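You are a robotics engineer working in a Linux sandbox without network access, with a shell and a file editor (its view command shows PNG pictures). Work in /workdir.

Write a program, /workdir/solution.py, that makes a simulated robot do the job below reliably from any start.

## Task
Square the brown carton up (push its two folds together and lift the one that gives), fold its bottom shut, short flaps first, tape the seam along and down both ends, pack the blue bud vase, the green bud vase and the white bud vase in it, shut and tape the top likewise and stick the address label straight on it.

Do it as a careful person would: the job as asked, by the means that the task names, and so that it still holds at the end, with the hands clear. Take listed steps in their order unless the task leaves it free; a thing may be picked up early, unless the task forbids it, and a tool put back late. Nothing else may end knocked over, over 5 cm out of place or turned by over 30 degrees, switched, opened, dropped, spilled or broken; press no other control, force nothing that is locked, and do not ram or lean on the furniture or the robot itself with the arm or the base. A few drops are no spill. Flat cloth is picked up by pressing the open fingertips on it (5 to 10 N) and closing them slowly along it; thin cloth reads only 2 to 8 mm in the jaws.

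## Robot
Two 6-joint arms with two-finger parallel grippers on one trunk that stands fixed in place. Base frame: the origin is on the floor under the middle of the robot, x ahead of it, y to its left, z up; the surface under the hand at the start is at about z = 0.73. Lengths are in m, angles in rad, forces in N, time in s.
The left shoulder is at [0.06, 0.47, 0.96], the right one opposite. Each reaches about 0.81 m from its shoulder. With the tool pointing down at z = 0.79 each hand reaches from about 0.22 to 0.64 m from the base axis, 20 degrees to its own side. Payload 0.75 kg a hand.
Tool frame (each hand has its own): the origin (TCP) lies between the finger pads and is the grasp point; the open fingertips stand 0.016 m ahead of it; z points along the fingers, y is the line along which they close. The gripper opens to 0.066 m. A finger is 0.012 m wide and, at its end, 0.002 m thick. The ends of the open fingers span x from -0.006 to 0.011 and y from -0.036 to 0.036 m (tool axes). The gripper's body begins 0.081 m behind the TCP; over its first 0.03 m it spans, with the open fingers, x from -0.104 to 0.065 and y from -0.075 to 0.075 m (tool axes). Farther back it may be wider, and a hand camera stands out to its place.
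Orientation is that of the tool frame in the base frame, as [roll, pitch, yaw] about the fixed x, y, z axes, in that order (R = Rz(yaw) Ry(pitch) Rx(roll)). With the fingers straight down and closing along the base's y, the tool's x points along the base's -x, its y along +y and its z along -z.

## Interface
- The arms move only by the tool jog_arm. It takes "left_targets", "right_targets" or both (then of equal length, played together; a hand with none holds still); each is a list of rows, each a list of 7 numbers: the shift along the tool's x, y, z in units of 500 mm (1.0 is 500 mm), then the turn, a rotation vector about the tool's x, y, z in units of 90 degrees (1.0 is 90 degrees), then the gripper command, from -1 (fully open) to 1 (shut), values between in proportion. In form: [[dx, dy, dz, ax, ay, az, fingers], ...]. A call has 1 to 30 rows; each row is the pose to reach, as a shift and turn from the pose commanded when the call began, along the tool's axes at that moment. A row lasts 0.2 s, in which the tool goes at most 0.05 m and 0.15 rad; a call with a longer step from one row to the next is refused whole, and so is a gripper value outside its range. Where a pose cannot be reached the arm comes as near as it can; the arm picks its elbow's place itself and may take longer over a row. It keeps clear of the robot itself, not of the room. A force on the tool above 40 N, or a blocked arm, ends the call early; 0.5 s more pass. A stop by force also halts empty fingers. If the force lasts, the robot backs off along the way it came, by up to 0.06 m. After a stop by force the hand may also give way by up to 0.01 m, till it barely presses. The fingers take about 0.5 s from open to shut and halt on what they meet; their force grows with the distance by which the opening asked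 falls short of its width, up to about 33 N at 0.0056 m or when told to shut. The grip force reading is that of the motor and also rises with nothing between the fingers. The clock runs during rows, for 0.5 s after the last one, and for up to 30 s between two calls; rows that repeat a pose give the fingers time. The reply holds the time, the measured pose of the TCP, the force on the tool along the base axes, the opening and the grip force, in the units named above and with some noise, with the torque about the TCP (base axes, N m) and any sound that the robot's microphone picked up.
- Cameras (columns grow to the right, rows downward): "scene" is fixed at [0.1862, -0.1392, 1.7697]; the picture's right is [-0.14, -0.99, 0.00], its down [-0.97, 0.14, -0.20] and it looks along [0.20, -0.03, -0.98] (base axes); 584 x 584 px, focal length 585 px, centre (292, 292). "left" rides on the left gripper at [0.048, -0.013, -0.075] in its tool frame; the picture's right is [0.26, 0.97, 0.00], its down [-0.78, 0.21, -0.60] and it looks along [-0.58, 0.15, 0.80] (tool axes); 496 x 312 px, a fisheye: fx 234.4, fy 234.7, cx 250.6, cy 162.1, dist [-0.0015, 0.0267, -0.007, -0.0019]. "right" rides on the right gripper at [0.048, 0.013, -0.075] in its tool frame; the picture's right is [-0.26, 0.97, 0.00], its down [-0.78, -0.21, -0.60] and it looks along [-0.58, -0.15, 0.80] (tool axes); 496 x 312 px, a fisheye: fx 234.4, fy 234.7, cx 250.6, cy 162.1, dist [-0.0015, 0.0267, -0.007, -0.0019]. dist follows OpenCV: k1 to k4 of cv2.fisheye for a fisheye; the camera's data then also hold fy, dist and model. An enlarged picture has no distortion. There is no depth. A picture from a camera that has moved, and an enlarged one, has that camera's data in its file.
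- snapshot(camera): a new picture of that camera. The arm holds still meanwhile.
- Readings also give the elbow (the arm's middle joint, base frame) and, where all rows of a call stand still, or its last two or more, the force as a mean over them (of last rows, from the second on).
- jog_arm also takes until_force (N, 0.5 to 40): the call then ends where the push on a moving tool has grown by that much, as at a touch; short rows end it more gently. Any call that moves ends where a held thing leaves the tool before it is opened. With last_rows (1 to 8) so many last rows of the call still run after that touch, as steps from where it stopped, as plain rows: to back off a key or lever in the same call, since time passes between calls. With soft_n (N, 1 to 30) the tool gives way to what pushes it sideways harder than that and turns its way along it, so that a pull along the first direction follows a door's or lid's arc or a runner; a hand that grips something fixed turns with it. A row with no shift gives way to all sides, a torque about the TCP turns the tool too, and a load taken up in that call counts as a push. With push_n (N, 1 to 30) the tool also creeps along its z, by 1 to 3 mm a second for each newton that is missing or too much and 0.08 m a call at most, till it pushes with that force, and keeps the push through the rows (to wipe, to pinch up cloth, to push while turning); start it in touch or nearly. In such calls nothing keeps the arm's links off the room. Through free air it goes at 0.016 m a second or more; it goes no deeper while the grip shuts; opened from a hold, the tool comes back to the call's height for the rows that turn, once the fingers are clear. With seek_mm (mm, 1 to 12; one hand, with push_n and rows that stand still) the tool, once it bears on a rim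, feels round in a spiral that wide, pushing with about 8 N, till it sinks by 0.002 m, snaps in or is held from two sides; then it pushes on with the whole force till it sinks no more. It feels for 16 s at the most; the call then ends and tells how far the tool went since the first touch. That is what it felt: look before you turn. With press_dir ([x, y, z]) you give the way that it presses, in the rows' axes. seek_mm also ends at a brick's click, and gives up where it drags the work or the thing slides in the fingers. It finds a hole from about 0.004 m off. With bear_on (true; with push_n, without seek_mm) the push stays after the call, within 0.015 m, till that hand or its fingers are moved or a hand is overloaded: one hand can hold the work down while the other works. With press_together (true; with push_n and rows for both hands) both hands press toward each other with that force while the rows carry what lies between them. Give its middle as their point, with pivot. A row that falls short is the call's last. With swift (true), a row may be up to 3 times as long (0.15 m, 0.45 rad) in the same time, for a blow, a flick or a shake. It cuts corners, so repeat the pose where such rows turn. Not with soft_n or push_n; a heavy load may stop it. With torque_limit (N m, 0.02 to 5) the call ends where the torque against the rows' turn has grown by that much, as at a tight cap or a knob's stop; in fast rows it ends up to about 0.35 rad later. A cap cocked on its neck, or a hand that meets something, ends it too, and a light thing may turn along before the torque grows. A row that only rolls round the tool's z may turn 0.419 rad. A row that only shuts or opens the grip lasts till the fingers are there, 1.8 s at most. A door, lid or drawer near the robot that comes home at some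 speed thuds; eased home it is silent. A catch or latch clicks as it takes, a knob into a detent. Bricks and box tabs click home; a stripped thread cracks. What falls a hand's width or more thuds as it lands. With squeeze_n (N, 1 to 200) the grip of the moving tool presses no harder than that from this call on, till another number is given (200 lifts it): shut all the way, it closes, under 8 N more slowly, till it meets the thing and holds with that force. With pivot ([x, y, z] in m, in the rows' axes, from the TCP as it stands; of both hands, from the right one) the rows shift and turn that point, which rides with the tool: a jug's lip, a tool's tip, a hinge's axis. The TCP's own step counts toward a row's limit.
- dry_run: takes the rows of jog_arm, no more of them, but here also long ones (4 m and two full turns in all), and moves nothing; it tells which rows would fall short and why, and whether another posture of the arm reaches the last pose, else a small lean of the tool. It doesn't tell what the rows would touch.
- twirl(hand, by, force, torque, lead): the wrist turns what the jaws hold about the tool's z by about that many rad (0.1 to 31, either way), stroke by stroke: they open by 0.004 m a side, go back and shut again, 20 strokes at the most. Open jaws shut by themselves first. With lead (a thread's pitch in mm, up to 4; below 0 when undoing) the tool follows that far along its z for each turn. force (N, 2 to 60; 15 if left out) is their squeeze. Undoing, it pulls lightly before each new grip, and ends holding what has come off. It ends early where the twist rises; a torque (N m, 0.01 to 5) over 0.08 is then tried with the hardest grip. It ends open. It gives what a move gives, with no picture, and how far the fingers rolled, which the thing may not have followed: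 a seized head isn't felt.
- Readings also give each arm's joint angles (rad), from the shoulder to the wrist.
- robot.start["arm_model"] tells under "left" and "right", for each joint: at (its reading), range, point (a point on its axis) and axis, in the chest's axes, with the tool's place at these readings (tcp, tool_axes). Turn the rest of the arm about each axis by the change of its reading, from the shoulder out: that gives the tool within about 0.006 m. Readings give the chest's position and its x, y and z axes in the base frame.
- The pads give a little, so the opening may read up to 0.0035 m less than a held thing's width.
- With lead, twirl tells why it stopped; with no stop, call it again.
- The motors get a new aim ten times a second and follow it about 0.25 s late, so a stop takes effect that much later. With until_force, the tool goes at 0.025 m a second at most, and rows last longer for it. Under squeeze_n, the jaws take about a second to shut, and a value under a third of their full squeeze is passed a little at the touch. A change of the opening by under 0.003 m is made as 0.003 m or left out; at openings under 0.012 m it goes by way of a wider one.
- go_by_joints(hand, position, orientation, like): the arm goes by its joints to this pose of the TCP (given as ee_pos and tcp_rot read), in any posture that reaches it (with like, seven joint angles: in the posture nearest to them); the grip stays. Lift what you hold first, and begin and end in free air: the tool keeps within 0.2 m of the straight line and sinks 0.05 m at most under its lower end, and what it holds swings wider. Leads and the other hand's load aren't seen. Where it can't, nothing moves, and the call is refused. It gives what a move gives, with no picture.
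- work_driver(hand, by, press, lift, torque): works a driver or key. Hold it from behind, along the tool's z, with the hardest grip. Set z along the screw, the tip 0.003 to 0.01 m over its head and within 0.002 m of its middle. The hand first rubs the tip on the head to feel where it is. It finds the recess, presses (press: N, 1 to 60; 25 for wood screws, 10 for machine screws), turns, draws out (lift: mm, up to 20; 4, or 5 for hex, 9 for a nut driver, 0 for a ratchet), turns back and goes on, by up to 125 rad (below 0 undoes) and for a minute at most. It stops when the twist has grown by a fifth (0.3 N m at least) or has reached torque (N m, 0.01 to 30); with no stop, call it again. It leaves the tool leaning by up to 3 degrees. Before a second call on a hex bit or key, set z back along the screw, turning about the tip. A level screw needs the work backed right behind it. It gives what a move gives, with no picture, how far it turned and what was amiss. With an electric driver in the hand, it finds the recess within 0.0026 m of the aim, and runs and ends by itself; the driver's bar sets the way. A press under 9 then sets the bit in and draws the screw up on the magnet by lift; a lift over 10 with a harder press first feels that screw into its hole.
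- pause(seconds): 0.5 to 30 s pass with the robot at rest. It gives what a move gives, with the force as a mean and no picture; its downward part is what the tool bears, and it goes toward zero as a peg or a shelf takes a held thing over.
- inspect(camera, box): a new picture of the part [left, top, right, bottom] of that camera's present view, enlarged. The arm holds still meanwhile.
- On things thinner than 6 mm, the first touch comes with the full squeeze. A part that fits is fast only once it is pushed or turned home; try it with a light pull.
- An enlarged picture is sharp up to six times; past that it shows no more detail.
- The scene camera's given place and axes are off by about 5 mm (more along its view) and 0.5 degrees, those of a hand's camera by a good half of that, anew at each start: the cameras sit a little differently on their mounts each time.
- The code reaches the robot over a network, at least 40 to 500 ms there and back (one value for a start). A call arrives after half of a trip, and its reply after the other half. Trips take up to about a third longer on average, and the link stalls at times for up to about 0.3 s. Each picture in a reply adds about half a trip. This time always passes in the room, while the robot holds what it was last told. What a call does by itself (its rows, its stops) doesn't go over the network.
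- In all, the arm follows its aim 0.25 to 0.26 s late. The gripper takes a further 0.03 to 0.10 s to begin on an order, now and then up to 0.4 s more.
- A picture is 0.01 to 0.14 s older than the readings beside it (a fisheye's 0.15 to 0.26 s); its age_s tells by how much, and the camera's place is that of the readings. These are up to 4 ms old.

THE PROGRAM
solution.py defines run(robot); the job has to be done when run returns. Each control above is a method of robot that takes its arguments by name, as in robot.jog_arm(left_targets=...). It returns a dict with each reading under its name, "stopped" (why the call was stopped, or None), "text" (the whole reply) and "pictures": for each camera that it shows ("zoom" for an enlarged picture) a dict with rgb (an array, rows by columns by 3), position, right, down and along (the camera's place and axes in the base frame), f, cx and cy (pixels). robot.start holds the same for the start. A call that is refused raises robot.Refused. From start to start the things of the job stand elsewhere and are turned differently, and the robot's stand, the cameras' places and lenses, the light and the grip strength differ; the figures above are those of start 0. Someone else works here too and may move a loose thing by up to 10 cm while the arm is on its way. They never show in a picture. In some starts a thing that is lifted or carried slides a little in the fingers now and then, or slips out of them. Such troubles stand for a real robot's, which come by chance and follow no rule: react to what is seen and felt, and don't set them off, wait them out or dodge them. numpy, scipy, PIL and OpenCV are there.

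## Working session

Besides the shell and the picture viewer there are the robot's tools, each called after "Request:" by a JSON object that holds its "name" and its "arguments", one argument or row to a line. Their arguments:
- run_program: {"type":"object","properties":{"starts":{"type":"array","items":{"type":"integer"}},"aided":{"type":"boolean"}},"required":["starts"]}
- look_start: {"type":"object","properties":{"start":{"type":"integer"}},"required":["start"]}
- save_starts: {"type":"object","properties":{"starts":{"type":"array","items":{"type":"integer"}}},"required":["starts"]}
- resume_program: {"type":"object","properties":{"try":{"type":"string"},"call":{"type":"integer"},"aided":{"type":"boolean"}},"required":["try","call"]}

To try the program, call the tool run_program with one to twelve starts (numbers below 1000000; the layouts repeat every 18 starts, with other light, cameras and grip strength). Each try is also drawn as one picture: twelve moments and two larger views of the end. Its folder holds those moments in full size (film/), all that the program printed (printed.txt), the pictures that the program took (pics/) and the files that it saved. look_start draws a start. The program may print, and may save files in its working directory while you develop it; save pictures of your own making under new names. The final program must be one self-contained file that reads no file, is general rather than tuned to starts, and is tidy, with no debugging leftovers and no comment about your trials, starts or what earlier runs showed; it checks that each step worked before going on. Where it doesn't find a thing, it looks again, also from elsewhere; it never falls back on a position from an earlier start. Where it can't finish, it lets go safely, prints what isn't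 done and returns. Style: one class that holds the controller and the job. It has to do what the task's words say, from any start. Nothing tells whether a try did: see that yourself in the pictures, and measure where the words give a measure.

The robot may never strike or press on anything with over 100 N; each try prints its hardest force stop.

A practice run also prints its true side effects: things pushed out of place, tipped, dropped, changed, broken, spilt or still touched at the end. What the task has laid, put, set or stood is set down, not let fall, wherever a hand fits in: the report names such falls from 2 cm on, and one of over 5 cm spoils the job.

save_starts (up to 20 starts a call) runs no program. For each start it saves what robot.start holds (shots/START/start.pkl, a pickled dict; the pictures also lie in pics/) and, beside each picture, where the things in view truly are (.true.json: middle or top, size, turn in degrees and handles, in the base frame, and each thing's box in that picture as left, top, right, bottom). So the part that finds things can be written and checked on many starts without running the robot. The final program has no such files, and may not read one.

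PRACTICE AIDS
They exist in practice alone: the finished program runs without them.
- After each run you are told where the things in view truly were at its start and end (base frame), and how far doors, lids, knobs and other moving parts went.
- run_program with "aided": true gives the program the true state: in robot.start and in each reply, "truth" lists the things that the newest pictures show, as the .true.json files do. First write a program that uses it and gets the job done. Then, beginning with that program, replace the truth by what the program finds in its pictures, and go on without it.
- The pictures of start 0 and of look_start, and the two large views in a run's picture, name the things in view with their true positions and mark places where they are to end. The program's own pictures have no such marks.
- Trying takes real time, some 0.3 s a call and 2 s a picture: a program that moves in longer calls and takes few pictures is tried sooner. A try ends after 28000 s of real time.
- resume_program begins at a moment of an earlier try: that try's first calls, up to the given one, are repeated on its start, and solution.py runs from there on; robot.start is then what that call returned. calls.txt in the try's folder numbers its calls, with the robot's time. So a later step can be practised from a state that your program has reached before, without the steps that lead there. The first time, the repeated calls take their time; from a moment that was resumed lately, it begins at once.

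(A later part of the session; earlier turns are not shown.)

```bash
cd /workdir/src; cat 1_base.py 2_models.py
```

```text
"""Squares a flat carton, shuts and tapes its bottom, packs three vases, shuts and tapes its top and labels it.

The carton's frame has its origin in the middle of the carton, x along the seam toward the near end,
y toward the front wall (the right arm's side) and z along the tube.
"""
import itertools
import re
from collections import namedtuple

import cv2
import numpy as np
from scipy.optimize import least_squares
from scipy.spatial.transform import Rotation

DEG = np.pi / 180
X, Y, Z = np.eye(3)
SIDES = ('left', 'right')
TABLE = 0.73

# Arms
SIGN = {'left': -1.0, 'right': 1.0}
SHOULDER = {'left': np.array([0.06, 0.47, 0.96]), 'right': np.array([0.06, -0.47, 0.96])}
UPPER_ARM, ELBOW_BEND, FOREARM, HAND = 0.30594, 0.1962, 0.3, 0.1997
JOINT_LOW = np.array([-3.054, -1.815, 0.035, -3.054, -1.8326, -3.054])
JOINT_HIGH = np.array([3.054, 1.2217, 3.1067, 3.054, 2.199, 3.054])
JOINT_FRICTION = np.array([0.0025, 0.018, 0.008, 0.0035, 0.004, 0.0035])
JOINT_STIFFNESS = np.array([140.0, 265, 227, 50, 50, 15])
TIP, WIDE = 0.016, 0.066

# Carton: half of its inner length and width, half heights at the long and short hinges, flap and card
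HALF_L, HALF_W, LONG_H, SHORT_H, FLAP, CARD = 0.1, 0.065, 0.048, 0.0445, 0.066, 0.0035
FLAT_SKEW = 2 * DEG


# ---------------------------------------------------------------- geometry

def spin(axis, angle):
    """Rotation about a base axis; an array of angles gives an array of rotations."""
    i, j = (axis + 1) % 3, (axis + 2) % 3
    R = np.zeros(np.shape(angle) + (3, 3))
    R[..., axis, axis] = 1
    R[..., i, i] = R[..., j, j] = np.cos(angle)
    R[..., j, i] = np.sin(angle)
    R[..., i, j] = -R[..., j, i]
    return R


def pose(position, R=np.eye(3)):
    T = np.zeros(np.shape(R)[:-2] + (4, 4))
    T[..., :3, :3], T[..., :3, 3], T[..., 3, 3] = R, position, 1
    return T


def level(x, y, z, yaw):
    return pose([x, y, z], spin(2, yaw))


def inverse(T):
    return pose(-T[:3, :3].T @ T[:3, 3], T[:3, :3].T)


def apply(T, points):
    """Points given in the frame T (or in each of an array of frames), in the frame that T is given in."""
    points = np.asarray(points, float)
    if T.ndim == 2:
        return points @ T[:3, :3].T + T[:3, 3]
    return points @ T[:, :3, :3].transpose(0, 2, 1) + T[:, None, :3, 3]


def shifted(T, offset):
    return pose(T[:3, 3] + offset, T[:3, :3])


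def split(waypoint):
    """Pose and push of a waypoint, which is a pose alone or a pose with a force to push with."""
    return waypoint if isinstance(waypoint, tuple) else (waypoint, np.zeros(3))


def carry(T, waypoints):
    """Waypoints given in the frame T, in the frame that T is given in."""
    return [(T @ place, T[:3, :3] @ push) for place, push in map(split, waypoints)]


def raised(waypoint, height):
    return shifted(split(waypoint)[0], height * Z)


def twist(vector):
    """The pose for a shift and a rotation vector."""
    return pose(vector[:3], Rotation.from_rotvec(vector[3:]).as_matrix())


def rotation_vector(R):
    return Rotation.from_matrix(R).as_rotvec()


def norm(v):
    return np.linalg.norm(v, axis=-1)


def unit(v):
    return np.asarray(v, float) / (norm(v)[..., None] + 1e-12)


def wrap(angle):
    return (angle + np.pi) % (2 * np.pi) - np.pi


def bearing(v):
    return np.arctan2(v[1], v[0])


def toward(heading):
    return np.array([np.cos(heading), np.sin(heading), 0.0])


def apart(A, B):
    """Distance and angle between two poses."""
    return norm(A[:3, 3] - B[:3, 3]), np.arccos(np.clip((np.sum(A[:3, :3] * B[:3, :3]) - 1) / 2, -1, 1))


def between(A, B, count):
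    """So many poses on the straight way from A to B, B being the last."""
    parts = np.arange(1, count + 1)[:, None] / count
    turns = Rotation.from_rotvec(parts * rotation_vector(A[:3, :3].T @ B[:3, :3])).as_matrix()
    return list(pose(A[:3, 3] + parts * (B[:3, 3] - A[:3, 3]), A[:3, :3] @ turns))


def tool(heading, pitch, roll=0.0):
    """Orientation of a tool that points toward a heading, pitch degrees below level; at roll 0 its camera is under it."""
    return spin(2, heading) @ spin(1, (90 + pitch) * DEG) @ spin(2, roll * DEG)


def tip_at(point, R, x=0.003, y=0.0):
    """Tool pose that brings the spot (x, y) of the fingers' end to a point."""
    return pose(np.asarray(point) - R @ [x, y, TIP], R)


def tip_of(T, x=0.003, y=0.0):
    return apply(T, [x, y, TIP])


# ---------------------------------------------------------------- kinematics

def chain(side, q):
    """Tool pose, elbow, wrist and joint axes of a posture, or of an array of postures."""
    s, q = SIGN[side], np.asarray(q).T
    waist = spin(2, s * q[0])
    elbow = SHOULDER[side] + (waist @ spin(1, q[1] + ELBOW_BEND))[..., 2] * UPPER_ARM
    fore = waist @ spin(1, q[1] + q[2])
    wrist = elbow + fore[..., 2] * FOREARM
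    rolled = fore @ spin(2, s * q[3])
    R = rolled @ spin(1, q[4]) @ spin(2, s * q[5])
    axes = [s * waist[..., 2], waist[..., 1], waist[..., 1], s * fore[..., 2], rolled[..., 1], s * R[..., 2]]
    return pose(wrist + R[..., 2] * HAND, R), elbow, wrist, np.array(axes)


def forward(side, q):
    return chain(side, q)[0]


def postures(side, T):
    """The joint angles that give a tool pose: with the wrist bent either way, or none."""
    wrist = T[:3, 3] - HAND * T[:3, 2] - SHOULDER[side]
    cosine = (wrist @ wrist - UPPER_ARM ** 2 - FOREARM ** 2) / (2 * UPPER_ARM * FOREARM)
    if abs(cosine) > 0.975:
        return []
    s, waist, bend = SIGN[side], bearing(wrist), np.arccos(cosine)
    shoulder = (np.arctan2(norm(wrist[:2]), wrist[2]) - ELBOW_BEND
                - np.arctan2(FOREARM * np.sin(bend), UPPER_ARM + FOREARM * cosine))
    M = (spin(2, waist) @ spin(1, shoulder + bend + ELBOW_BEND)).T @ T[:3, :3]
    a, b, c = np.arctan2(M[1, 2], M[0, 2]), np.arccos(np.clip(M[2, 2], -1, 1)), np.arctan2(M[2, 1], -M[2, 0])
    arm = [s * waist, shoulder, bend + ELBOW_BEND]
    return [np.array(arm + [s * a, b, s * c]), np.array(arm + [s * wrap(a + np.pi), -b, s * wrap(c + np.pi)])]


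def give(side, q, force, load):
    """How far the soft joints yield to the arm's weight, to a push with that force and to a load (mass, centre)."""
    T, elbow, wrist, axes = chain(side, q)
    pivots = np.array([SHOULDER[side], SHOULDER[side], elbow, wrist, wrist, wrist])
    upper, fore, hand = elbow - SHOULDER[side], wrist - elbow, T[:3, 3] - wrist
    arms = np.array([0 * Z, 0.068 * upper + 0.034 * fore + 0.035 * hand, 0.02 * fore + 0.008 * hand,
                     0.055 * hand, 0.04 * hand, 0 * Z])
    moments = np.cross(T[:3, 3] - pivots, force) + np.cross(apply(T, load[1]) - pivots, 9.81 * load[0] * Z)
    return np.sum(axes * (np.cross(arms, Z) + moments / JOINT_STIFFNESS[:, None]), axis=1)


def grid(*ranges):
    return np.array(list(itertools.product(*ranges)), float)


def hand_points(side, opening):
    """Points on the outside of a hand, in its tool frame."""
    half = 500 * opening
    fingers = [grid((back, 0, front), (-y - half, -half, half, y + half), [z])
               for back, front, y, z in ((-1, 7, 2, 16), (-10, 12, 10, 0), (-19, 19, 24, -24), (-28, 28, 32, -50))]
    rail = [grid((-20, 0, 20), (-76, -52, 52, 76), (-70, -98)), grid((-40, 30), (-26, 0, 26), (-70, -98))]
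    camera = grid((42, 65), (4 * SIGN[side], 24 * SIGN[side]), (-68, -92))
    housing = grid((-112, -92, -72, -50), (-28, 0, 28), (-94, -134))
    wrist = grid((-32, 0, 32), (-32, 0, 32), (-134, -165, -200, -230))
    return np.vstack(fingers + rail + [camera, housing, wrist]) / 1000


HAND_BALLS = np.array([[0, 0, -0.025], [0, -0.045, -0.085], [0, 0.045, -0.085], [-0.08, 0, -0.114],
                       [0.053, 0, -0.08], [0, 0, -0.14], [0, 0, -0.2]])
BALL_RADII = np.array([0.045, 0.045, 0.045, 0.047, 0.03, 0.05, 0.05] + [0.05] * 5 + [0.06] * 4)


def arm_balls(side, q):
    """Centres of the balls that cover an arm, for an array of postures."""
    T, elbow, wrist, _ = chain(side, q)
    fore = [wrist + (elbow - wrist) * part for part in (0.2, 0.4, 0.6, 0.8, 1.0)]
    upper = [elbow + (SHOULDER[side] - elbow) * part for part in (0.25, 0.5, 0.75, 1.0)]
    return np.concatenate([apply(T, HAND_BALLS), np.stack(fore + upper, axis=1)], axis=1)


def block_distance(block, points):
    """Distance of points from a block (pose, half sizes, or radius and half height); negative inside it."""
    local = (points - block[0][:3, 3]) @ block[0][:3, :3]
    if len(block[1]) == 2:
        local = np.stack([norm(local[..., :2]), local[..., 2]], axis=-1)
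    over = np.abs(local) - block[1]
    return norm(np.maximum(over, 0)) + np.minimum(over.max(axis=-1), 0)


def follow(side, q, poses):
    """Postures for a row of poses, each the nearest to the one before; None if a pose is out of reach."""
    found = []
    for T in poses:
        options = postures(side, T)
        if not options:
            return None
        for option in options:
            option[3::2] = q[3::2] + wrap(option[3::2] - q[3::2])
        q = options[np.abs(np.array(options) - q).sum(axis=1).argmin()]
        found.append(q)
    return np.array(found)


def ease(qs):
    """How far (rad) postures stay from the joints' ends, from a straight arm and from a straight wrist."""
    qs = np.atleast_2d(qs)
    flipped = np.ptp(np.sign(qs[:, 4])) > 0
    return min((qs - JOINT_LOW).min(), (JOINT_HIGH - qs).min(), qs[:, 2].min() - 0.55,
               -0.1 if flipped else np.abs(qs[:, 4]).min() - 0.08)


def easiest(side, waypoints):
    """The postures that take an arm through waypoints with the most ease; None if there are none."""
    poses = [split(waypoint)[0] for waypoint in waypoints]
    ways = [follow(side, q, poses) for q in postures(side, poses[0])]
    ways = [qs for qs in ways if qs is not None]
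    return max(ways, key=lambda qs: min(ease(qs), 0.3) + 0.01 * np.sign(qs[0, 4])) if ways else None


def room(side, qs, blocks, points):
    """Distance of an arm, whose hand has these points, from each block (rows) in each posture (columns)."""
    hand, balls = apply(forward(side, qs), points), arm_balls(side, qs)[:, 6:-3]
    return np.array([np.minimum(block_distance(block, hand).min(axis=1),
                                (block_distance(block, balls) - BALL_RADII[6:-3]).min(axis=1)) for block in blocks])


def arm_gap(left, right):
    """Distance between the arms for each pair of postures."""
    spans = norm(arm_balls('left', left)[:, :, None] - arm_balls('right', right)[:, None])
    return (spans - BALL_RADII - BALL_RADII[:, None]).min(axis=(1, 2))


# ---------------------------------------------------------------- shapes of the things, each a list of convex solids

CUBE = grid((0, 1), (0, 1), (0, 1))
RING = np.array([toward(angle) for angle in np.arange(20) * np.pi / 10])
VASE_HEIGHT, VASE_RADIUS, BOARD_TOP, LABEL_Z = 0.07, 0.0265, TABLE + 0.012, TABLE + 0.075
LABEL_HALF = np.array([0.051, 0.03, 0.0001])
BOARD_HALF, FEEDER_HALF = np.array([0.095, 0.085, 0.006]), np.array([0.06, 0.06, 0.0375])
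GUN_Z = TABLE + 0.029
GUN_HUB, GUN_HANDLE = np.array([-0.106, 0.06, 0.0]), np.array([-0.229, 0.0335, 0.0015])


def brick(centre, half):
    return np.asarray(centre) + (2 * CUBE - 1) * half


def drum(centre, *rings):
    """A round solid through the rings (radius, height)."""
    return np.vstack([centre + RING * radius + Z * height for radius, height in rings])


def placed(T, solids):
    return [apply(T, solid) for solid in solids]


def carton(skew, upper, lower):
    """Walls and flaps in the carton's frame; the flaps' angles, inward, go near, front, far, back."""
    u, v = X * HALF_L, toward(skew) * HALF_W
    corners, solids = [u - v, u + v, v - u, -u - v, u - v], []
    for k in range(4):
        start, edge, height = corners[k], corners[k + 1] - corners[k], LONG_H if k % 2 else SHORT_H
        along = edge / np.hypot(edge[0], edge[1])
        out = np.array([along[1], -along[0], 0])
        solids.append(start - Z * height + CUBE @ [edge, 2 * height * Z, out * CARD])
        for up, angle in ((Z, upper[k]), (-Z, lower[k])):
            reach, face = up * np.cos(angle) - out * np.sin(angle), out * np.cos(angle) + up * np.sin(angle)
            hinge = start + along * 0.004 + (out - face) * CARD / 2 + up * height
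            solids.append(hinge + CUBE @ [edge - along * 0.008, reach * FLAP, face * CARD])
    return solids


def lying(x, y, yaw, skew):
    """Frame of a carton that lies on a long wall; its upper flaps are those toward the robot."""
    return pose([x, y, TABLE + CARD + HALF_W * np.sin(skew)], spin(2, yaw) @ spin(0, np.pi / 2))


FLAT_CARTON = carton(FLAT_SKEW, np.zeros(4), np.zeros(4))


def flat_shape(p):
    return placed(lying(*p, FLAT_SKEW), FLAT_CARTON)


def tube_shape(p):
    return placed(lying(*p), carton(p[3], np.zeros(4), np.zeros(4)))


def standing(p, upright):
    """Frame of a carton (x, y, yaw) that stands on its shut bottom, or else on the edges of its open top flaps."""
    return level(p[0], p[1], TABLE + LONG_H + (CARD / 2 if upright else FLAP), p[2])


def box_shape(p, upright):
    """A standing carton: x, y, yaw, skew and the angles of its four upper flaps."""
    return placed(standing(p, upright), carton(p[3], p[4:8], np.full(4, np.pi / 2 * upright)))


def board_shape(p):
    return placed(level(p[0], p[1], TABLE + BOARD_HALF[2], p[2]), [brick(0 * Z, BOARD_HALF)])


def feeder_shape(p):
    return placed(level(p[0], p[1], (TABLE + LABEL_Z) / 2, p[2]), [brick(0 * Z, FEEDER_HALF)])


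def label_shape(p):
    return placed(level(p[0], p[1], LABEL_Z, p[2]), [brick(0 * Z, LABEL_HALF)])


# The red parts of the tape gun. Its frame lies in the roller, x toward the nose, z out of the hub.
GUN_RED = [drum(GUN_HUB, (0.0363, 0.024), (0.0363, 0.027)),
           GUN_HANDLE + drum(0 * Z, (1, -1), (1, 1))[::2, ::-1] * [0.0625, 0.0102, 0.0145]]


def gun_shape(p):
    return placed(level(p[0], p[1], GUN_Z, p[2]), GUN_RED)


GLAZE = [drum(0 * Z, (0.0215, 0.025), (0.0232, 0.032), (0.0208, 0.042), (0.0143, 0.051), (0.008, 0.056)),
         drum(0 * Z, (0.0088, 0.056), (0.0088, 0.064)), drum(0 * Z, (0.0112, 0.0685), (0.0112, 0.07))]


def vase_shape(p):
    """The glazed part of a vase whose foot is at p; below it is a brown sleeve."""
    return placed(pose(p), GLAZE)


def vase_blocks(foot):
    return [(pose(foot + 0.022 * Z), (VASE_RADIUS, 0.022)), (pose(foot + 0.055 * Z), (0.014, 0.015))]


def board_blocks(p):
    return [(level(p[0], p[1], TABLE + BOARD_HALF[2], p[2]), BOARD_HALF)]


def feeder_blocks(p):
    frame = level(p[0], p[1], LABEL_Z, p[2])
    return [(frame @ pose([0.032, 0, -FEEDER_HALF[2]]), FEEDER_HALF), (frame, LABEL_HALF)]


def gun_blocks(p):
    frame = level(p[0], p[1], GUN_Z, p[2])
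    return [(frame @ pose(GUN_HUB), (0.056, 0.03)), (frame @ pose([-0.22, 0.03, 0]), (0.075, 0.018, 0.03)),
            (frame @ pose([-0.03, 0.01, 0]), (0.045, 0.028, 0.03))]


def carton_blocks(solids, frame):
    """A block round the carton's solids, along the axes of a frame."""
    corners = apply(inverse(frame), np.vstack(solids))
    return [(frame @ pose((corners.min(axis=0) + corners.max(axis=0)) / 2), np.ptp(corners, axis=0) / 2)]
```

```bash
cd /workdir/src; cat 5_moves.py 6_control.py
```

```text
# ---------------------------------------------------------------- the room, and hand poses for the steps

TABLE_BLOCK = (pose([0.6, 0, TABLE - 0.1]), np.array([0.45, 1.5, 0.1]))
FIXTURES = [(pose([-0.03, 0, 0.7]), np.array([0.202, 0.62, 0.1])),
            (pose([0.06, 0.47, 0.87]), np.array([0.06, 0.06, 0.1])),
            (pose([0.06, -0.47, 0.87]), np.array([0.06, 0.06, 0.1])),
            (pose([0.736, 0, 0.837], spin(1, 29 * DEG)), np.array([0.05, 1.5, 0.15]))]
PARK = {side: postures(side, pose(SHOULDER[side] + 0.25 * toward(SIGN[side] * 1.1) + 0.04 * Z,
                                  tool(SIGN[side] * 1.1, 90)))[0] for side in SIDES}


def viewpoints(side, target, distance, pitches):
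    """Easy postures in which a hand's camera has a point in the free upper part of its picture, from farther if need be."""
    found = []
    for stretch, drop in ((1, 0), (1.15, 7), (1.3, 15), (1.45, 22)):
        sight = MOUNT[side] + stretch * distance * unit([-0.36, -0.09 * SIGN[side], 0.93])
        for turn, pitch, roll in itertools.product(range(-60, 61, 20), pitches, range(-135, 181, 45)):
            R = tool(bearing(target - SHOULDER[side]) + turn * DEG, pitch - drop, roll)
            found += [q for q in postures(side, pose(target - R @ sight, R))[:1] if ease(q) > 0.15 and abs(q[3]) < 1.7]
        if len(found) > 30:
            break
    return np.array(found).reshape(-1, 6)


def spare(points, blocks):
    return min(block_distance(block, points).min() for block in blocks)


def leeway(side, poses, opening, blocks):
    """How much an arm has to spare along poses, among the blocks and in its joints (a radian counts as 0.1 m)."""
    qs = easiest(side, poses)
    if qs is None:
        return -1.0
    return min(0.1 * ease(qs), room(side, qs, blocks, hand_points(side, opening)).min())


def best_of(candidates, margins):
    """The candidate whose least margin is the greatest, and that margin."""
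    best = (None, -np.inf)
    for candidate in candidates:
        least = np.inf
        for margin in margins(candidate):
            least = min(least, margin)
            if least <= best[1]:
                break
        else:
            best = (candidate, least)
    return best


# Squaring. The floor frame lies on the table under the lower long wall; x runs from the left fold to the right one.

def floor_frame(place):
    skew = place[3] if len(place) > 3 else FLAT_SKEW
    return level(*(place[:2] - HALF_W * np.cos(skew) * toward(place[2])[:2]), TABLE, place[2])


def backstop(roll, u, height, pitch=56):
    """The shut left hand behind the left fold."""
    return tip_at([u, 0, height], tool(0, pitch, roll), 0.002)


def backstop_leeway(G, roll, blocks):
    spots = (-0.115, 0.03), (-0.115, 0), (-0.1, 0), (-0.106, 0.011, 46), (-0.125, 0.1)
    return leeway('left', [G @ backstop(roll, *spot) for spot in spots], 0, blocks)


def lifter(u, height, pitch=72):
    """The open right hand with its lower fingertip at the right fold."""
    return tip_at([u, 0, height], tool(np.pi, pitch, 90), 0.002, -WIDE / 2)


def raising(degrees, pitch=72):
    """The right hand on the arc that the right fold takes as the carton opens."""
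    radius = 2 * HALF_W - np.interp(degrees, [2, 20], [0, 0.001])
    height = np.interp(degrees, [2, 20], [0.005, CARD]) + radius * np.sin(degrees * DEG)
    return lifter(0.0985 + radius * np.cos(degrees * DEG), height, pitch)


def bending(degrees, gap=0.0):
    """Past square the fold would bite the finger in it, so the other finger goes on, on the upper wall."""
    spot = [0.033 + 2 * HALF_W * np.cos(degrees * DEG), 0, 2 * CARD + 2 * HALF_W * np.sin(degrees * DEG) + gap]
    return tip_at(spot, tool(np.pi, 96, 90), 0.002, WIDE / 2)


def raising_push(degrees):
    """The push on that fold: against the creases, and along the wall so that the carton neither tips nor slides off."""
    c, s = np.cos(degrees * DEG), np.sin(degrees * DEG)
    across = np.interp(degrees, [2, 25, 70, 128, 135], [0, 3, 5, 6, 8])
    along = np.interp(degrees, [2, 6, 25, 45, 75, 88, 100, 120], [9, 16, 15, 11, 7, 22, 22, 9])
    return across * np.array([-s, 0, c]) - along * np.array([c, 0, s])


def holding(roll, degrees):
    """The left hand's pose and push while the carton opens; it leans back to keep clear of the rising wall."""
    part = np.interp(degrees, [50, 90], [0, 1])
    return (backstop(roll, -0.1015 - 0.003 * part, 0.002 + 0.009 * part, 56 - 10 * part), np.array([4, 0, -1]))


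def dragging(place, height):
    """The open right hand upright on the flat carton."""
    return level(*place[:2], TABLE, place[2]) @ tip_at([0.025, 0, height], tool(np.pi / 2, 90))


def pinching(hinge, heading, pitch):
    """The right hand on a long flap that points toward it."""
    R = tool(heading, pitch, -90)
    return pose(hinge - R[:, 2] * (0.022 + TIP), R)


OPENING_POSES = [lifter(0.255, 0), *map(raising, (20, 45, 70, 90)), *map(bending, (90, 112, 135))]
FLAT_POINTS = grid(np.linspace(-0.165, 0.165, 12), np.linspace(-0.114, 0.114, 9), [0.006])
LEANING_POINTS = grid(np.linspace(0, 0.13, 8), np.linspace(-0.114, 0.114, 11), [0]) @ spin(1, 136 * DEG) + [-0.103, 0, 0]


def squaring_margins(place, site, blocks):
    """Yields the margins (m) that dragging the flat carton from its place to a site and squaring it there would have."""
    G = floor_frame(site)
    yield 0.03 - 0.01 * norm(site[:2] - place[:2]) - 0.002 * abs(site[2] - place[2])
    flat = apply(level(*site[:2], TABLE, site[2]), FLAT_POINTS)
    yield min(flat[:, 0].min() - 0.2, apply(G, [[-0.115, 0, 0], [0.25, 0, 0]])[:, 0].min() - 0.28)
    yield spare(np.vstack([flat, apply(G, LEANING_POINTS)]), blocks)
    yield max(backstop_leeway(G, roll, blocks) for roll in (-90, 90))
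    yield leeway('right', [G @ T for T in OPENING_POSES], WIDE, blocks)
    hinge, heading = apply(G, [0, -LONG_H, 0.135]), site[2] + np.pi / 2
    yield leeway('right', [pinching(hinge - toward(heading) * back, heading, 30) for back in (0.05, 0)], WIDE, blocks)
    way = [spare(apply(level(*p[:2], TABLE, p[2]), FLAT_POINTS), blocks) for p in np.linspace(place, site, 6)]
    yield min(way) if min(way) < way[0] - 0.002 else np.inf


def best_site(ranges, favourite, margins):
    """The site (x, y, yaw) with the best margins, on a grid and then on a finer one round its best."""
    sites = grid(*ranges)
    site, _ = best_of(sites[np.argsort(norm((sites - favourite) * [1, 1, 0.1]))], margins)
    return best_of(site + grid(*[np.array([0, -1, 1, -2, 2]) * (values[1] - values[0]) / 3 for values in ranges]), margins)


def plan_squaring(place, blocks):
    ranges = np.arange(0.34, 0.48, 0.018), np.arange(-0.36, -0.15, 0.018), np.arange(-105, -49, 9) * DEG
    return best_site(ranges, [0.39, -0.28, -1.35], lambda site: squaring_margins(place, site, blocks))




# Flaps, tape and turning over; all in the frame of the standing carton. A waypoint is a pose and a push.

NEAR, FRONT, FAR, BACK = range(4)
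STRADDLE, TUCK, TWO_TIPS = 0.034, 0.038, 0.05
WORK_SITE = np.array([0.4, -0.19, 147 * DEG])


def on_flap(flap, degrees, radius, gap):
    """A spot over a flap's outer face, and the push there that bends the flap so far."""
    out, c, s = toward(flap * np.pi / 2), np.cos(degrees * DEG), np.sin(degrees * DEG)
    half, height, width = (HALF_W, LONG_H, 1) if flap % 2 else (HALF_L, SHORT_H, 0.45)
    face, moment = out * c + Z * s, width * np.interp(degrees, [-30, 0, 25, 90, 135], [-0.22, 0, 0.21, 0.35, 0.45])
    spot = out * (half + CARD / 2) + Z * height + (Z * c - out * s) * radius + face * (CARD / 2 + gap)
    return spot, -face * moment / radius


def spreading(side, degrees):
    """A half open hand astride a long flap, its inner finger on the flap."""
    flap, R = (BACK, tool(np.pi, 45)) if side == 'left' else (FRONT, tool(0, 70))
    spot, push = on_flap(flap, degrees, 0.047, -CARD)
    return tip_at(spot + 0.03 * X, R, y=-STRADDLE / 2), push * (degrees < 0)


def folding_short(side, degrees, gap=0.0):
    flap, R = (NEAR, tool(np.pi, 40)) if side == 'left' else (FAR, tool(0, np.interp(degrees, [0, 90], [62, 85]), 90))
    spot, push = on_flap(flap, degrees, 0.045, gap + 0.0025)
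    return tip_at(spot, R), push


def tucking(flap, x, depth, force=0, opening=TUCK):
    """The right hand upright astride an end wall, its inner fingertip on the short flap so far from the middle."""
    return tip_at(toward(flap * np.pi / 2) * (x + opening / 2) + [0, -0.002, SHORT_H - depth], tool(0, 90, 90)), -Z * force


def folding_long(side, degrees, gap=0.0):
    flap, R = (BACK, tool(135 * DEG, 40)) if side == 'left' else (FRONT, tool(-90 * DEG, 33))
    spot, push = on_flap(flap, degrees, 0.05, gap + 0.003)
    return tip_at(spot + 0.02 * X, R), push


def holding_down(opening, roll, force, y=-0.017, gap=0.0):
    """The left hand with one fingertip on the shut back flap; opened and rolled level, the other is on the front flap."""
    return tip_at([0.02, y, LONG_H + CARD / 2 + gap], tool(135 * DEG, 40, roll), 0.007, opening / 2), -Z * force


def clamping(side, y, z, gap=0.0, force=0):
    """A shut hand on an end wall."""
    R = tool(-192 * DEG, 48) if side == 'left' else tool(-32 * DEG, 50)
    return tip_at([-SIGN[side] * (HALF_L + CARD + gap), y, z], R, -0.001), SIGN[side] * force * X


GUN_GRASP = pose([-0.185, 0.0335, -0.009], tool(0, 54, 180))
GUN_POINTS = np.vstack([drum(GUN_HUB, (0.055, -0.028), (0.055, 0.028))[::2], grid((0.012, -0.03), (-0.012, 0.03), (-0.028, 0.028)),
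                        grid((-0.2, -0.25, -0.3), (0.022, 0.045), (-0.015, 0.015))])


def gun_at(x, height, degrees, y=0.0):
    """The upright gun, its roller so high above the long hinges and its handle so far above the way ahead.

    On top of the carton it leans a little, which keeps the wrist from straightening."""
    nose = -np.cos(degrees * DEG) * X - np.sin(degrees * DEG) * Z
    lean = spin(0, np.interp(abs(x), [0.05, 0.11], [4, 0]) * DEG)
    return pose([x, y, LONG_H + height], lean @ np.column_stack([nose, np.cross(Y, nose), Y]))


# The roller's way (x, height, the handle's angle) and the push along and down; the tape first has to stick to the far wall.
TAPE_WAYS = {
    'stick': [((-0.124, -0.0345, 108), (0, 0)), ((-0.116, -0.0345, 108), (0, 0)), ((-0.1155, -0.0345, 108), (6, 3)),
              ((-0.124, -0.0345, 108), (0, 0)), ((-0.124, -0.0155, 108), (0, 0)), ((-0.116, -0.0155, 108), (0, 0)),
              ((-0.1155, -0.0155, 108), (6, 3)), ((-0.124, -0.0155, 108), (0, 0))],
    'far half': [((-0.124, 0.0245, 100), (0, 0)), ((-0.097, 0.0245, 88), (0, 0)), ((-0.097, 0.0155, 85), (0, 0)),
                 ((-0.097, 0.0135, 85), (0, 5)), ((-0.09, 0.0135, 85), (4, 5)), ((-0.01, 0.0135, 85), (4, 5))],
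    'near half': [((0.02, 0.0135, 83), (4, 5)), ((0.055, 0.0135, 70), (4, 5)), ((0.095, 0.0135, 55), (4, 5)),
                  ((0.1, 0.0205, 50), (0, 0)), ((0.122, 0.0145, 40), (0, 0)), ((0.122, -0.0115, 32), (0, 0)),
                  ((0.116, -0.0115, 32), (0, 0)), ((0.1155, -0.0115, 32), (-6, 3)), ((0.1155, -0.0435, 30), (-6, 5))],
    'tear': [((0.125, -0.0435, 30), (0, 0)), ((0.19, 0.0365, 45), (0, 0))]}


def taping(name, grasp):
    return [(gun_at(*place) @ grasp, np.array([along, 0, -down])) for place, (along, down) in TAPE_WAYS[name]]


CARTON_ROOM = np.vstack([grid(np.linspace(-0.105, 0.105, 7), (-half, half), [height - LONG_H])
                         for half, height in ((0.07, 0.004), (0.08, 0.04), (0.1, 0.075))])
WORK_POSES = {'left': [[spreading('left', 18), spreading('left', -28)],
                       [folding_short('left', 0, 0.03), folding_short('left', 95)],
                       [folding_long('left', -10, 0.02), folding_long('left', 90), holding_down(TWO_TIPS, 0, 0)],
                       [clamping('left', 0, 0.08, 0.03), clamping('left', 0, 0.02, 0.025), clamping('left', 0, 0.02)]],
              'right': [[folding_short('right', 0, 0.03), tucking(FAR, 0.07, -0.05), tucking(NEAR, 0.07, 0.035)],
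                        [folding_long('right', -10, 0.02), folding_long('right', 90)],
                        [clamping('right', 0, 0.08, 0.03), clamping('right', 0, 0.02, 0.025), clamping('right', 0, 0.02)]]}


def work_margins(site, blocks, edge):
    """Yields the margins (m) that the work on the standing carton would have at a site, with the table's edge at x = edge."""
    frames = [standing(site, upright) for upright in (True, False)]
    yield 0.03 - 0.03 * norm(site[:2] - WORK_SITE[:2]) - 0.005 * abs(site[2] - WORK_SITE[2])
    yield apply(frames[0], [HALF_L, HALF_W, 0])[0] - edge + 0.03
    yield spare(apply(frames[0], CARTON_ROOM), blocks)
    for side in SIDES:
        for k, way in enumerate(WORK_POSES[side], 1):
            for frame in frames[:1] if k == len(WORK_POSES[side]) else frames:
                yield leeway(side, carry(frame, way), STRADDLE, blocks)


def plan_work(blocks, edge):
    ranges = np.arange(0.37, 0.45, 0.015), np.arange(-0.26, -0.15, 0.015), np.arange(130, 165, 6) * DEG
    return best_site(ranges, WORK_SITE, lambda site: work_margins(site, blocks, edge))
# ---------------------------------------------------------------- controller and job

class Trouble(Exception):
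    """A step did not go as planned."""


# What an arm was last told: the joint readings aimed at, the way each joint last ran, the push and the pose sent for it.
Order = namedtuple('Order', 'aim sense push sent')
COLOURS = ('blue', 'green', 'white')
BOARD_SLIDE = 0.042
NO_PUSH, NO_LOAD = np.zeros(3), (0.0, np.zeros(3))


class Packer:
    def __init__(self, robot):
        self.robot = robot
        self.q, self.opening, self.heard = {}, {}, []
        self.read(robot.start)
        self.errors = np.zeros(len(ERROR_SPREAD))
        self.order = {side: Order(q, np.zeros(6), NO_PUSH, forward(side, q)) for side, q in self.q.items()}
        self.leads = {side: np.array([-JOINT_FRICTION, JOINT_FRICTION]) for side in SIDES}
        self.grip = {side: WIDE for side in SIDES}
        self.load = {side: NO_LOAD for side in SIDES}
        self.carried = {side: np.zeros((0, 3)) for side in SIDES}
        self.whites = {camera: [] for camera in ERRORS}
        self.scene = None
        self.blocks = {'unknown': [(pose([0.42, -0.2, TABLE]), np.array([0.2, 0.6, 0.1]))]}
        self.sightings, self.places, self.vases = [], [], {}
        self.flat = self.tube = self.box = self.board = self.label = self.gun = self.edge = self.site = None
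        self.upright, self.grasp = False, GUN_GRASP

    # ------------------------------------------------------------ moving

    def read(self, reply):
        for side in SIDES:
            self.q[side] = np.delete(np.array(reply[side + '_joint angles'], float), 2)
            self.opening[side] = reply[side + '_opening']
        self.heard += re.findall(r'heard:.*', reply['text'])
        return reply

    def offsets(self, side):
        return self.errors[ERRORS[side]][:6]

    def at(self, side):
        return forward(side, self.q[side] + self.offsets(side))

    def goal(self, side):
        return forward(side, self.order[side].aim + self.offsets(side))

    def next_order(self, side, last, aim, push):
        """The order that brings the soft joints to an aim, against their friction, the weights and a push."""
        sense = np.clip(last.sense + (aim - last.aim) / 0.002, -1, 1)
        lead = (self.leads[side][0] * (1 - sense) + self.leads[side][1] * (1 + sense)) / 2
        return Order(aim, sense, push, forward(side, aim + lead + give(side, aim, push, self.load[side])))

    def learn(self, side, run):
        """Corrects the leads of the joints that have just run through free air."""
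        miss = np.clip(self.order[side].aim - self.q[side], -0.01, 0.01)
        self.leads[side] += miss * np.array([run < -0.005, run > 0.005])

    def send_by_joints(self, side, order):
        reply = self.read(self.robot.go_by_joints(
            hand=side, position=order.sent[:3, 3].tolist(), like=np.insert(order.aim, 2, 0).tolist(),
            orientation=Rotation.from_matrix(order.sent[:3, :3]).as_euler('xyz').tolist()))
        self.order[side] = order
        return reply

    def play(self, orders, grips=(), **options):
        """Plays equally long lists of orders as rows. After a stop both arms take up their orders again, once."""
        done, stops, count = 0, 0, len(next(iter(orders.values())))
        before = dict(self.grip)
        self.grip.update(grips)
        openings = {side: np.linspace(before[side], self.grip[side], count + 1)[1:] for side in orders}
        while done < count:
            rows = {}
            for side in orders:
                steps = [inverse(self.order[side].sent) @ order.sent for order in orders[side][done:done + 30]]
                rows[side + '_targets'] = [[*(D[:3, 3] / 0.5).tolist(), *(rotation_vector(D[:3, :3]) / (90 * DEG)).tolist(),
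                                            1 - 2 * float(opening) / WIDE] for D, opening in zip(steps, openings[side][done:])]
            reply = self.read(self.robot.jog_arm(**rows, **options))
            row = re.search(r'in row (\d+)', reply['text'])
            played = max(int(row.group(1)) - 3 if row else 0, 0) if reply['stopped'] else 30
            done = min(done + played, count)
            if played:
                self.order.update({side: orders[side][done - 1] for side in orders})
            if reply['stopped']:
                stops += 1
                for side in SIDES:
                    self.send_by_joints(side, self.order[side])
                if stops > 1:
                    raise Trouble('an arm was stopped: ' + str(reply['stopped']))

    def glide(self, step=0.03, grips=(), free=False, **paths):
        """Moves the hands in step along straight lines through poses, each alone or paired with a force to push with."""
        paths = {side: path if isinstance(path, list) else [path] for side, path in paths.items()}
        poses, pushes = {side: [self.goal(side)] for side in paths}, {side: [self.order[side].push] for side in paths}
        for k in range(max(map(len, paths.values()))):
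            ends = {side: split(path[min(k, len(path) - 1)]) for side, path in paths.items()}
            count = 1 + int(max(max(*np.divide(apart(poses[side][-1], T), (step, 0.1)), norm(push - pushes[side][-1]) / 5)
                                for side, (T, push) in ends.items()))
            for side, (T, push) in ends.items():
                poses[side] += between(poses[side][-1], T, count)
                pushes[side] += list(np.linspace(pushes[side][-1], push, count + 1)[1:])
        orders = {}
        for side in paths:
            qs = follow(side, self.order[side].aim + self.offsets(side), poses[side][1:])
            if qs is None or np.any(qs - self.offsets(side) < JOINT_LOW) or np.any(qs - self.offsets(side) > JOINT_HIGH):
                raise Trouble(f'the {side} arm cannot reach a pose')
            orders[side] = [self.order[side]]
            for q, push in zip(qs, pushes[side][1:]):
                orders[side].append(self.next_order(side, orders[side][-1], q - self.offsets(side), push))
        self.play(self.in_short_rows(orders), grips)
        for side in paths if free else ():
            self.learn(side, orders[side][-1].aim - orders[side][max(-4, -len(orders[side]))].aim)

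    @staticmethod
    def in_short_rows(orders):
        """The orders after the first, with more between them wherever a row would be too long."""
        rows = {side: [] for side in orders}
        for k in range(1, len(next(iter(orders.values())))):
            count = 1 + int(max(np.divide(apart(way[k - 1].sent, way[k].sent), (0.048, 0.145)).max() for way in orders.values()))
            for side, way in orders.items():
                rows[side] += [way[k]._replace(sent=T) for T in between(way[k - 1].sent, way[k].sent, count)]
        return rows

    def settle(self, step=0.03, grips=(), **paths):
        """Glides through free air and learns from where the joints come to rest."""
        self.glide(step, grips, True, **paths)

    def fingers(self, side, opening, squeeze=200):
        self.grip[side] = opening
        self.play({side: [self.order[side]] * 2}, squeeze_n=squeeze)

    def wait(self, seconds):
        self.read(self.robot.pause(seconds=seconds))

    def obstacles(self, without=()):
        return [block for name, blocks in self.blocks.items() if name not in without for block in blocks] + FIXTURES

    def clearances(self, side, qs):
        """Distance of an arm from each obstacle and from the other arm (rows), for postures (columns)."""
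        points = np.vstack([hand_points(side, self.grip[side]), self.carried[side]])
        both = [qs if each == side else self.order[each].aim[None] + self.offsets(each) for each in SIDES]
        return np.vstack([room(side, qs, self.obstacles() + [TABLE_BLOCK], points), arm_gap(*both) + 0.01])

    def route(self, side, start, end):
        """Postures to pass on the way to the end, so that the arm comes no nearer to anything than it must."""
        needed = np.minimum(self.clearances(side, np.array([start, end])).min(axis=1), 0.025)

        def slack(stations):
            qs = np.vstack([np.linspace(a, b, 3 + int(np.abs(b - a).max() / 0.06)) for a, b in zip([start] + stations, stations)])
            return (self.clearances(side, qs).min(axis=1) - needed).min()

        def lifted(q, angle):
            return [np.maximum(q - angle * np.eye(6)[1], JOINT_LOW + 0.1)] if angle else []

        lifts = sorted(itertools.product((0, 0.15, 0.35, 0.6), repeat=2), key=sum)
        best = (-np.inf, None)
        for middle, (first, last) in itertools.product(([], [PARK[side]]), lifts):
            stations = lifted(start, first) + middle + lifted(end, last) + [end]
            best = max(best, (slack(stations), stations), key=lambda pair: pair[0])
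            if best[0] > -0.002:
                break
        if best[0] < -0.015:
            raise Trouble(f'the {side} arm finds no free way')
        return best[1]

    def swing(self, side, q, halvings=3):
        """Goes straight by the joints to a posture, in shorter stretches where the robot refuses a long one."""
        last = self.order[side]
        try:
            reply = self.send_by_joints(side, self.next_order(side, last, q - self.offsets(side), NO_PUSH))
        except self.robot.Refused:
            if not halvings:
                raise Trouble(f'the {side} arm cannot change its posture')
            for stop in ((last.aim + self.offsets(side) + q) / 2, q):
                self.swing(side, stop, halvings - 1)
            return
        if reply['stopped']:
            for each in SIDES:
                self.send_by_joints(each, last if each == side else self.order[each])
            raise Trouble(f'the {side} arm was stopped on its way')
        self.learn(side, self.order[side].aim - last.aim)

    def ferry(self, side, q):
        """Glides gently to a posture along the way that the joints take."""
        start = self.order[side].aim + self.offsets(side)
        self.settle(0.04, **{side: list(forward(side, np.linspace(start, q, 2 + int(np.abs(q - start).max() / 0.09))[1:]))})
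        if np.abs(self.q[side] + self.offsets(side) - q).max() > 0.3:
            self.swing(side, q)

    def travel(self, side, q, opening=None):
        if opening is not None and opening != self.grip[side]:
            self.fingers(side, opening)
        for station in self.route(side, self.order[side].aim + self.offsets(side), q):
            (self.ferry if self.load[side][0] else self.swing)(side, station)

    def reach(self, side, poses, opening=None):
        """Travels to the first of some poses, in the posture that suits all of them."""
        qs = easiest(side, poses)
        if qs is None or ease(qs) < -0.12:
            raise Trouble(f'the {side} arm cannot reach the work')
        self.travel(side, qs[0], opening)

    def park(self, *sides):
        for side in sides or SIDES:
            self.travel(side, PARK[side] + self.offsets(side))

    # ------------------------------------------------------------ looking

    def developed(self, picture, camera):
        """A picture as a view, with its camera as it was given."""
        view = dict(picture, camera=camera, q=self.q.get(camera))
        view.update({name: np.array(picture[name], float) for name in ('position', 'right', 'down', 'along')})
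        whites = self.whites[camera]
        white = table_colour(view) if len(whites) < (1 if camera == 'scene' else 5) else None
        whites += [] if white is None else [white]
        view['maps'] = tint_maps(view['rgb'], np.median(whites, axis=0) if whites else np.ones(3))
        return view

    def snapshot(self, camera):
        if camera != 'scene':
            self.wait(0.5)
        return self.developed(self.robot.snapshot(camera=camera)['pictures'][camera], camera)

    def zoom(self, centre, half):
        """The scene camera's enlarged view of so much round a point."""
        size = np.array(self.scene['rgb'].shape[1::-1])
        span = min(half * self.scene['f'] / norm(centre - self.scene['position']), size.min() / 2)
        middle = np.clip(project(self.scene, np.asarray(centre)), span, size - span)
        box = [int(v) for v in (*(middle - span), *(middle + span))]
        return self.developed(self.robot.inspect(camera='scene', box=box)['pictures']['zoom'], 'scene')

    def true(self, *views):
        return [corrected(view, self.errors) for view in views]

    def tour(self, side, target, distance, count, pitches=(40, 55, 70, 85)):
        """Yields a hand's views of a point, from the nearest good posture on through postures far from each other."""
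        qs = viewpoints(side, np.asarray(target), distance, pitches)
        if len(qs):
            qs = qs[self.clearances(side, qs).min(axis=0) > 0.035]
        weights = np.array([2, 2, 2, 1, 1.5, 0.6])
        gaps = norm((qs - self.q[side]) * weights) if len(qs) else []
        for k in range(min(count, len(qs))):
            q = qs[np.argmax(gaps) if k else np.argmin(gaps)]
            gaps = np.minimum(gaps if k else np.inf, norm((qs - q) * weights))
            self.travel(side, q, WIDE)
            yield self.snapshot(side)
```

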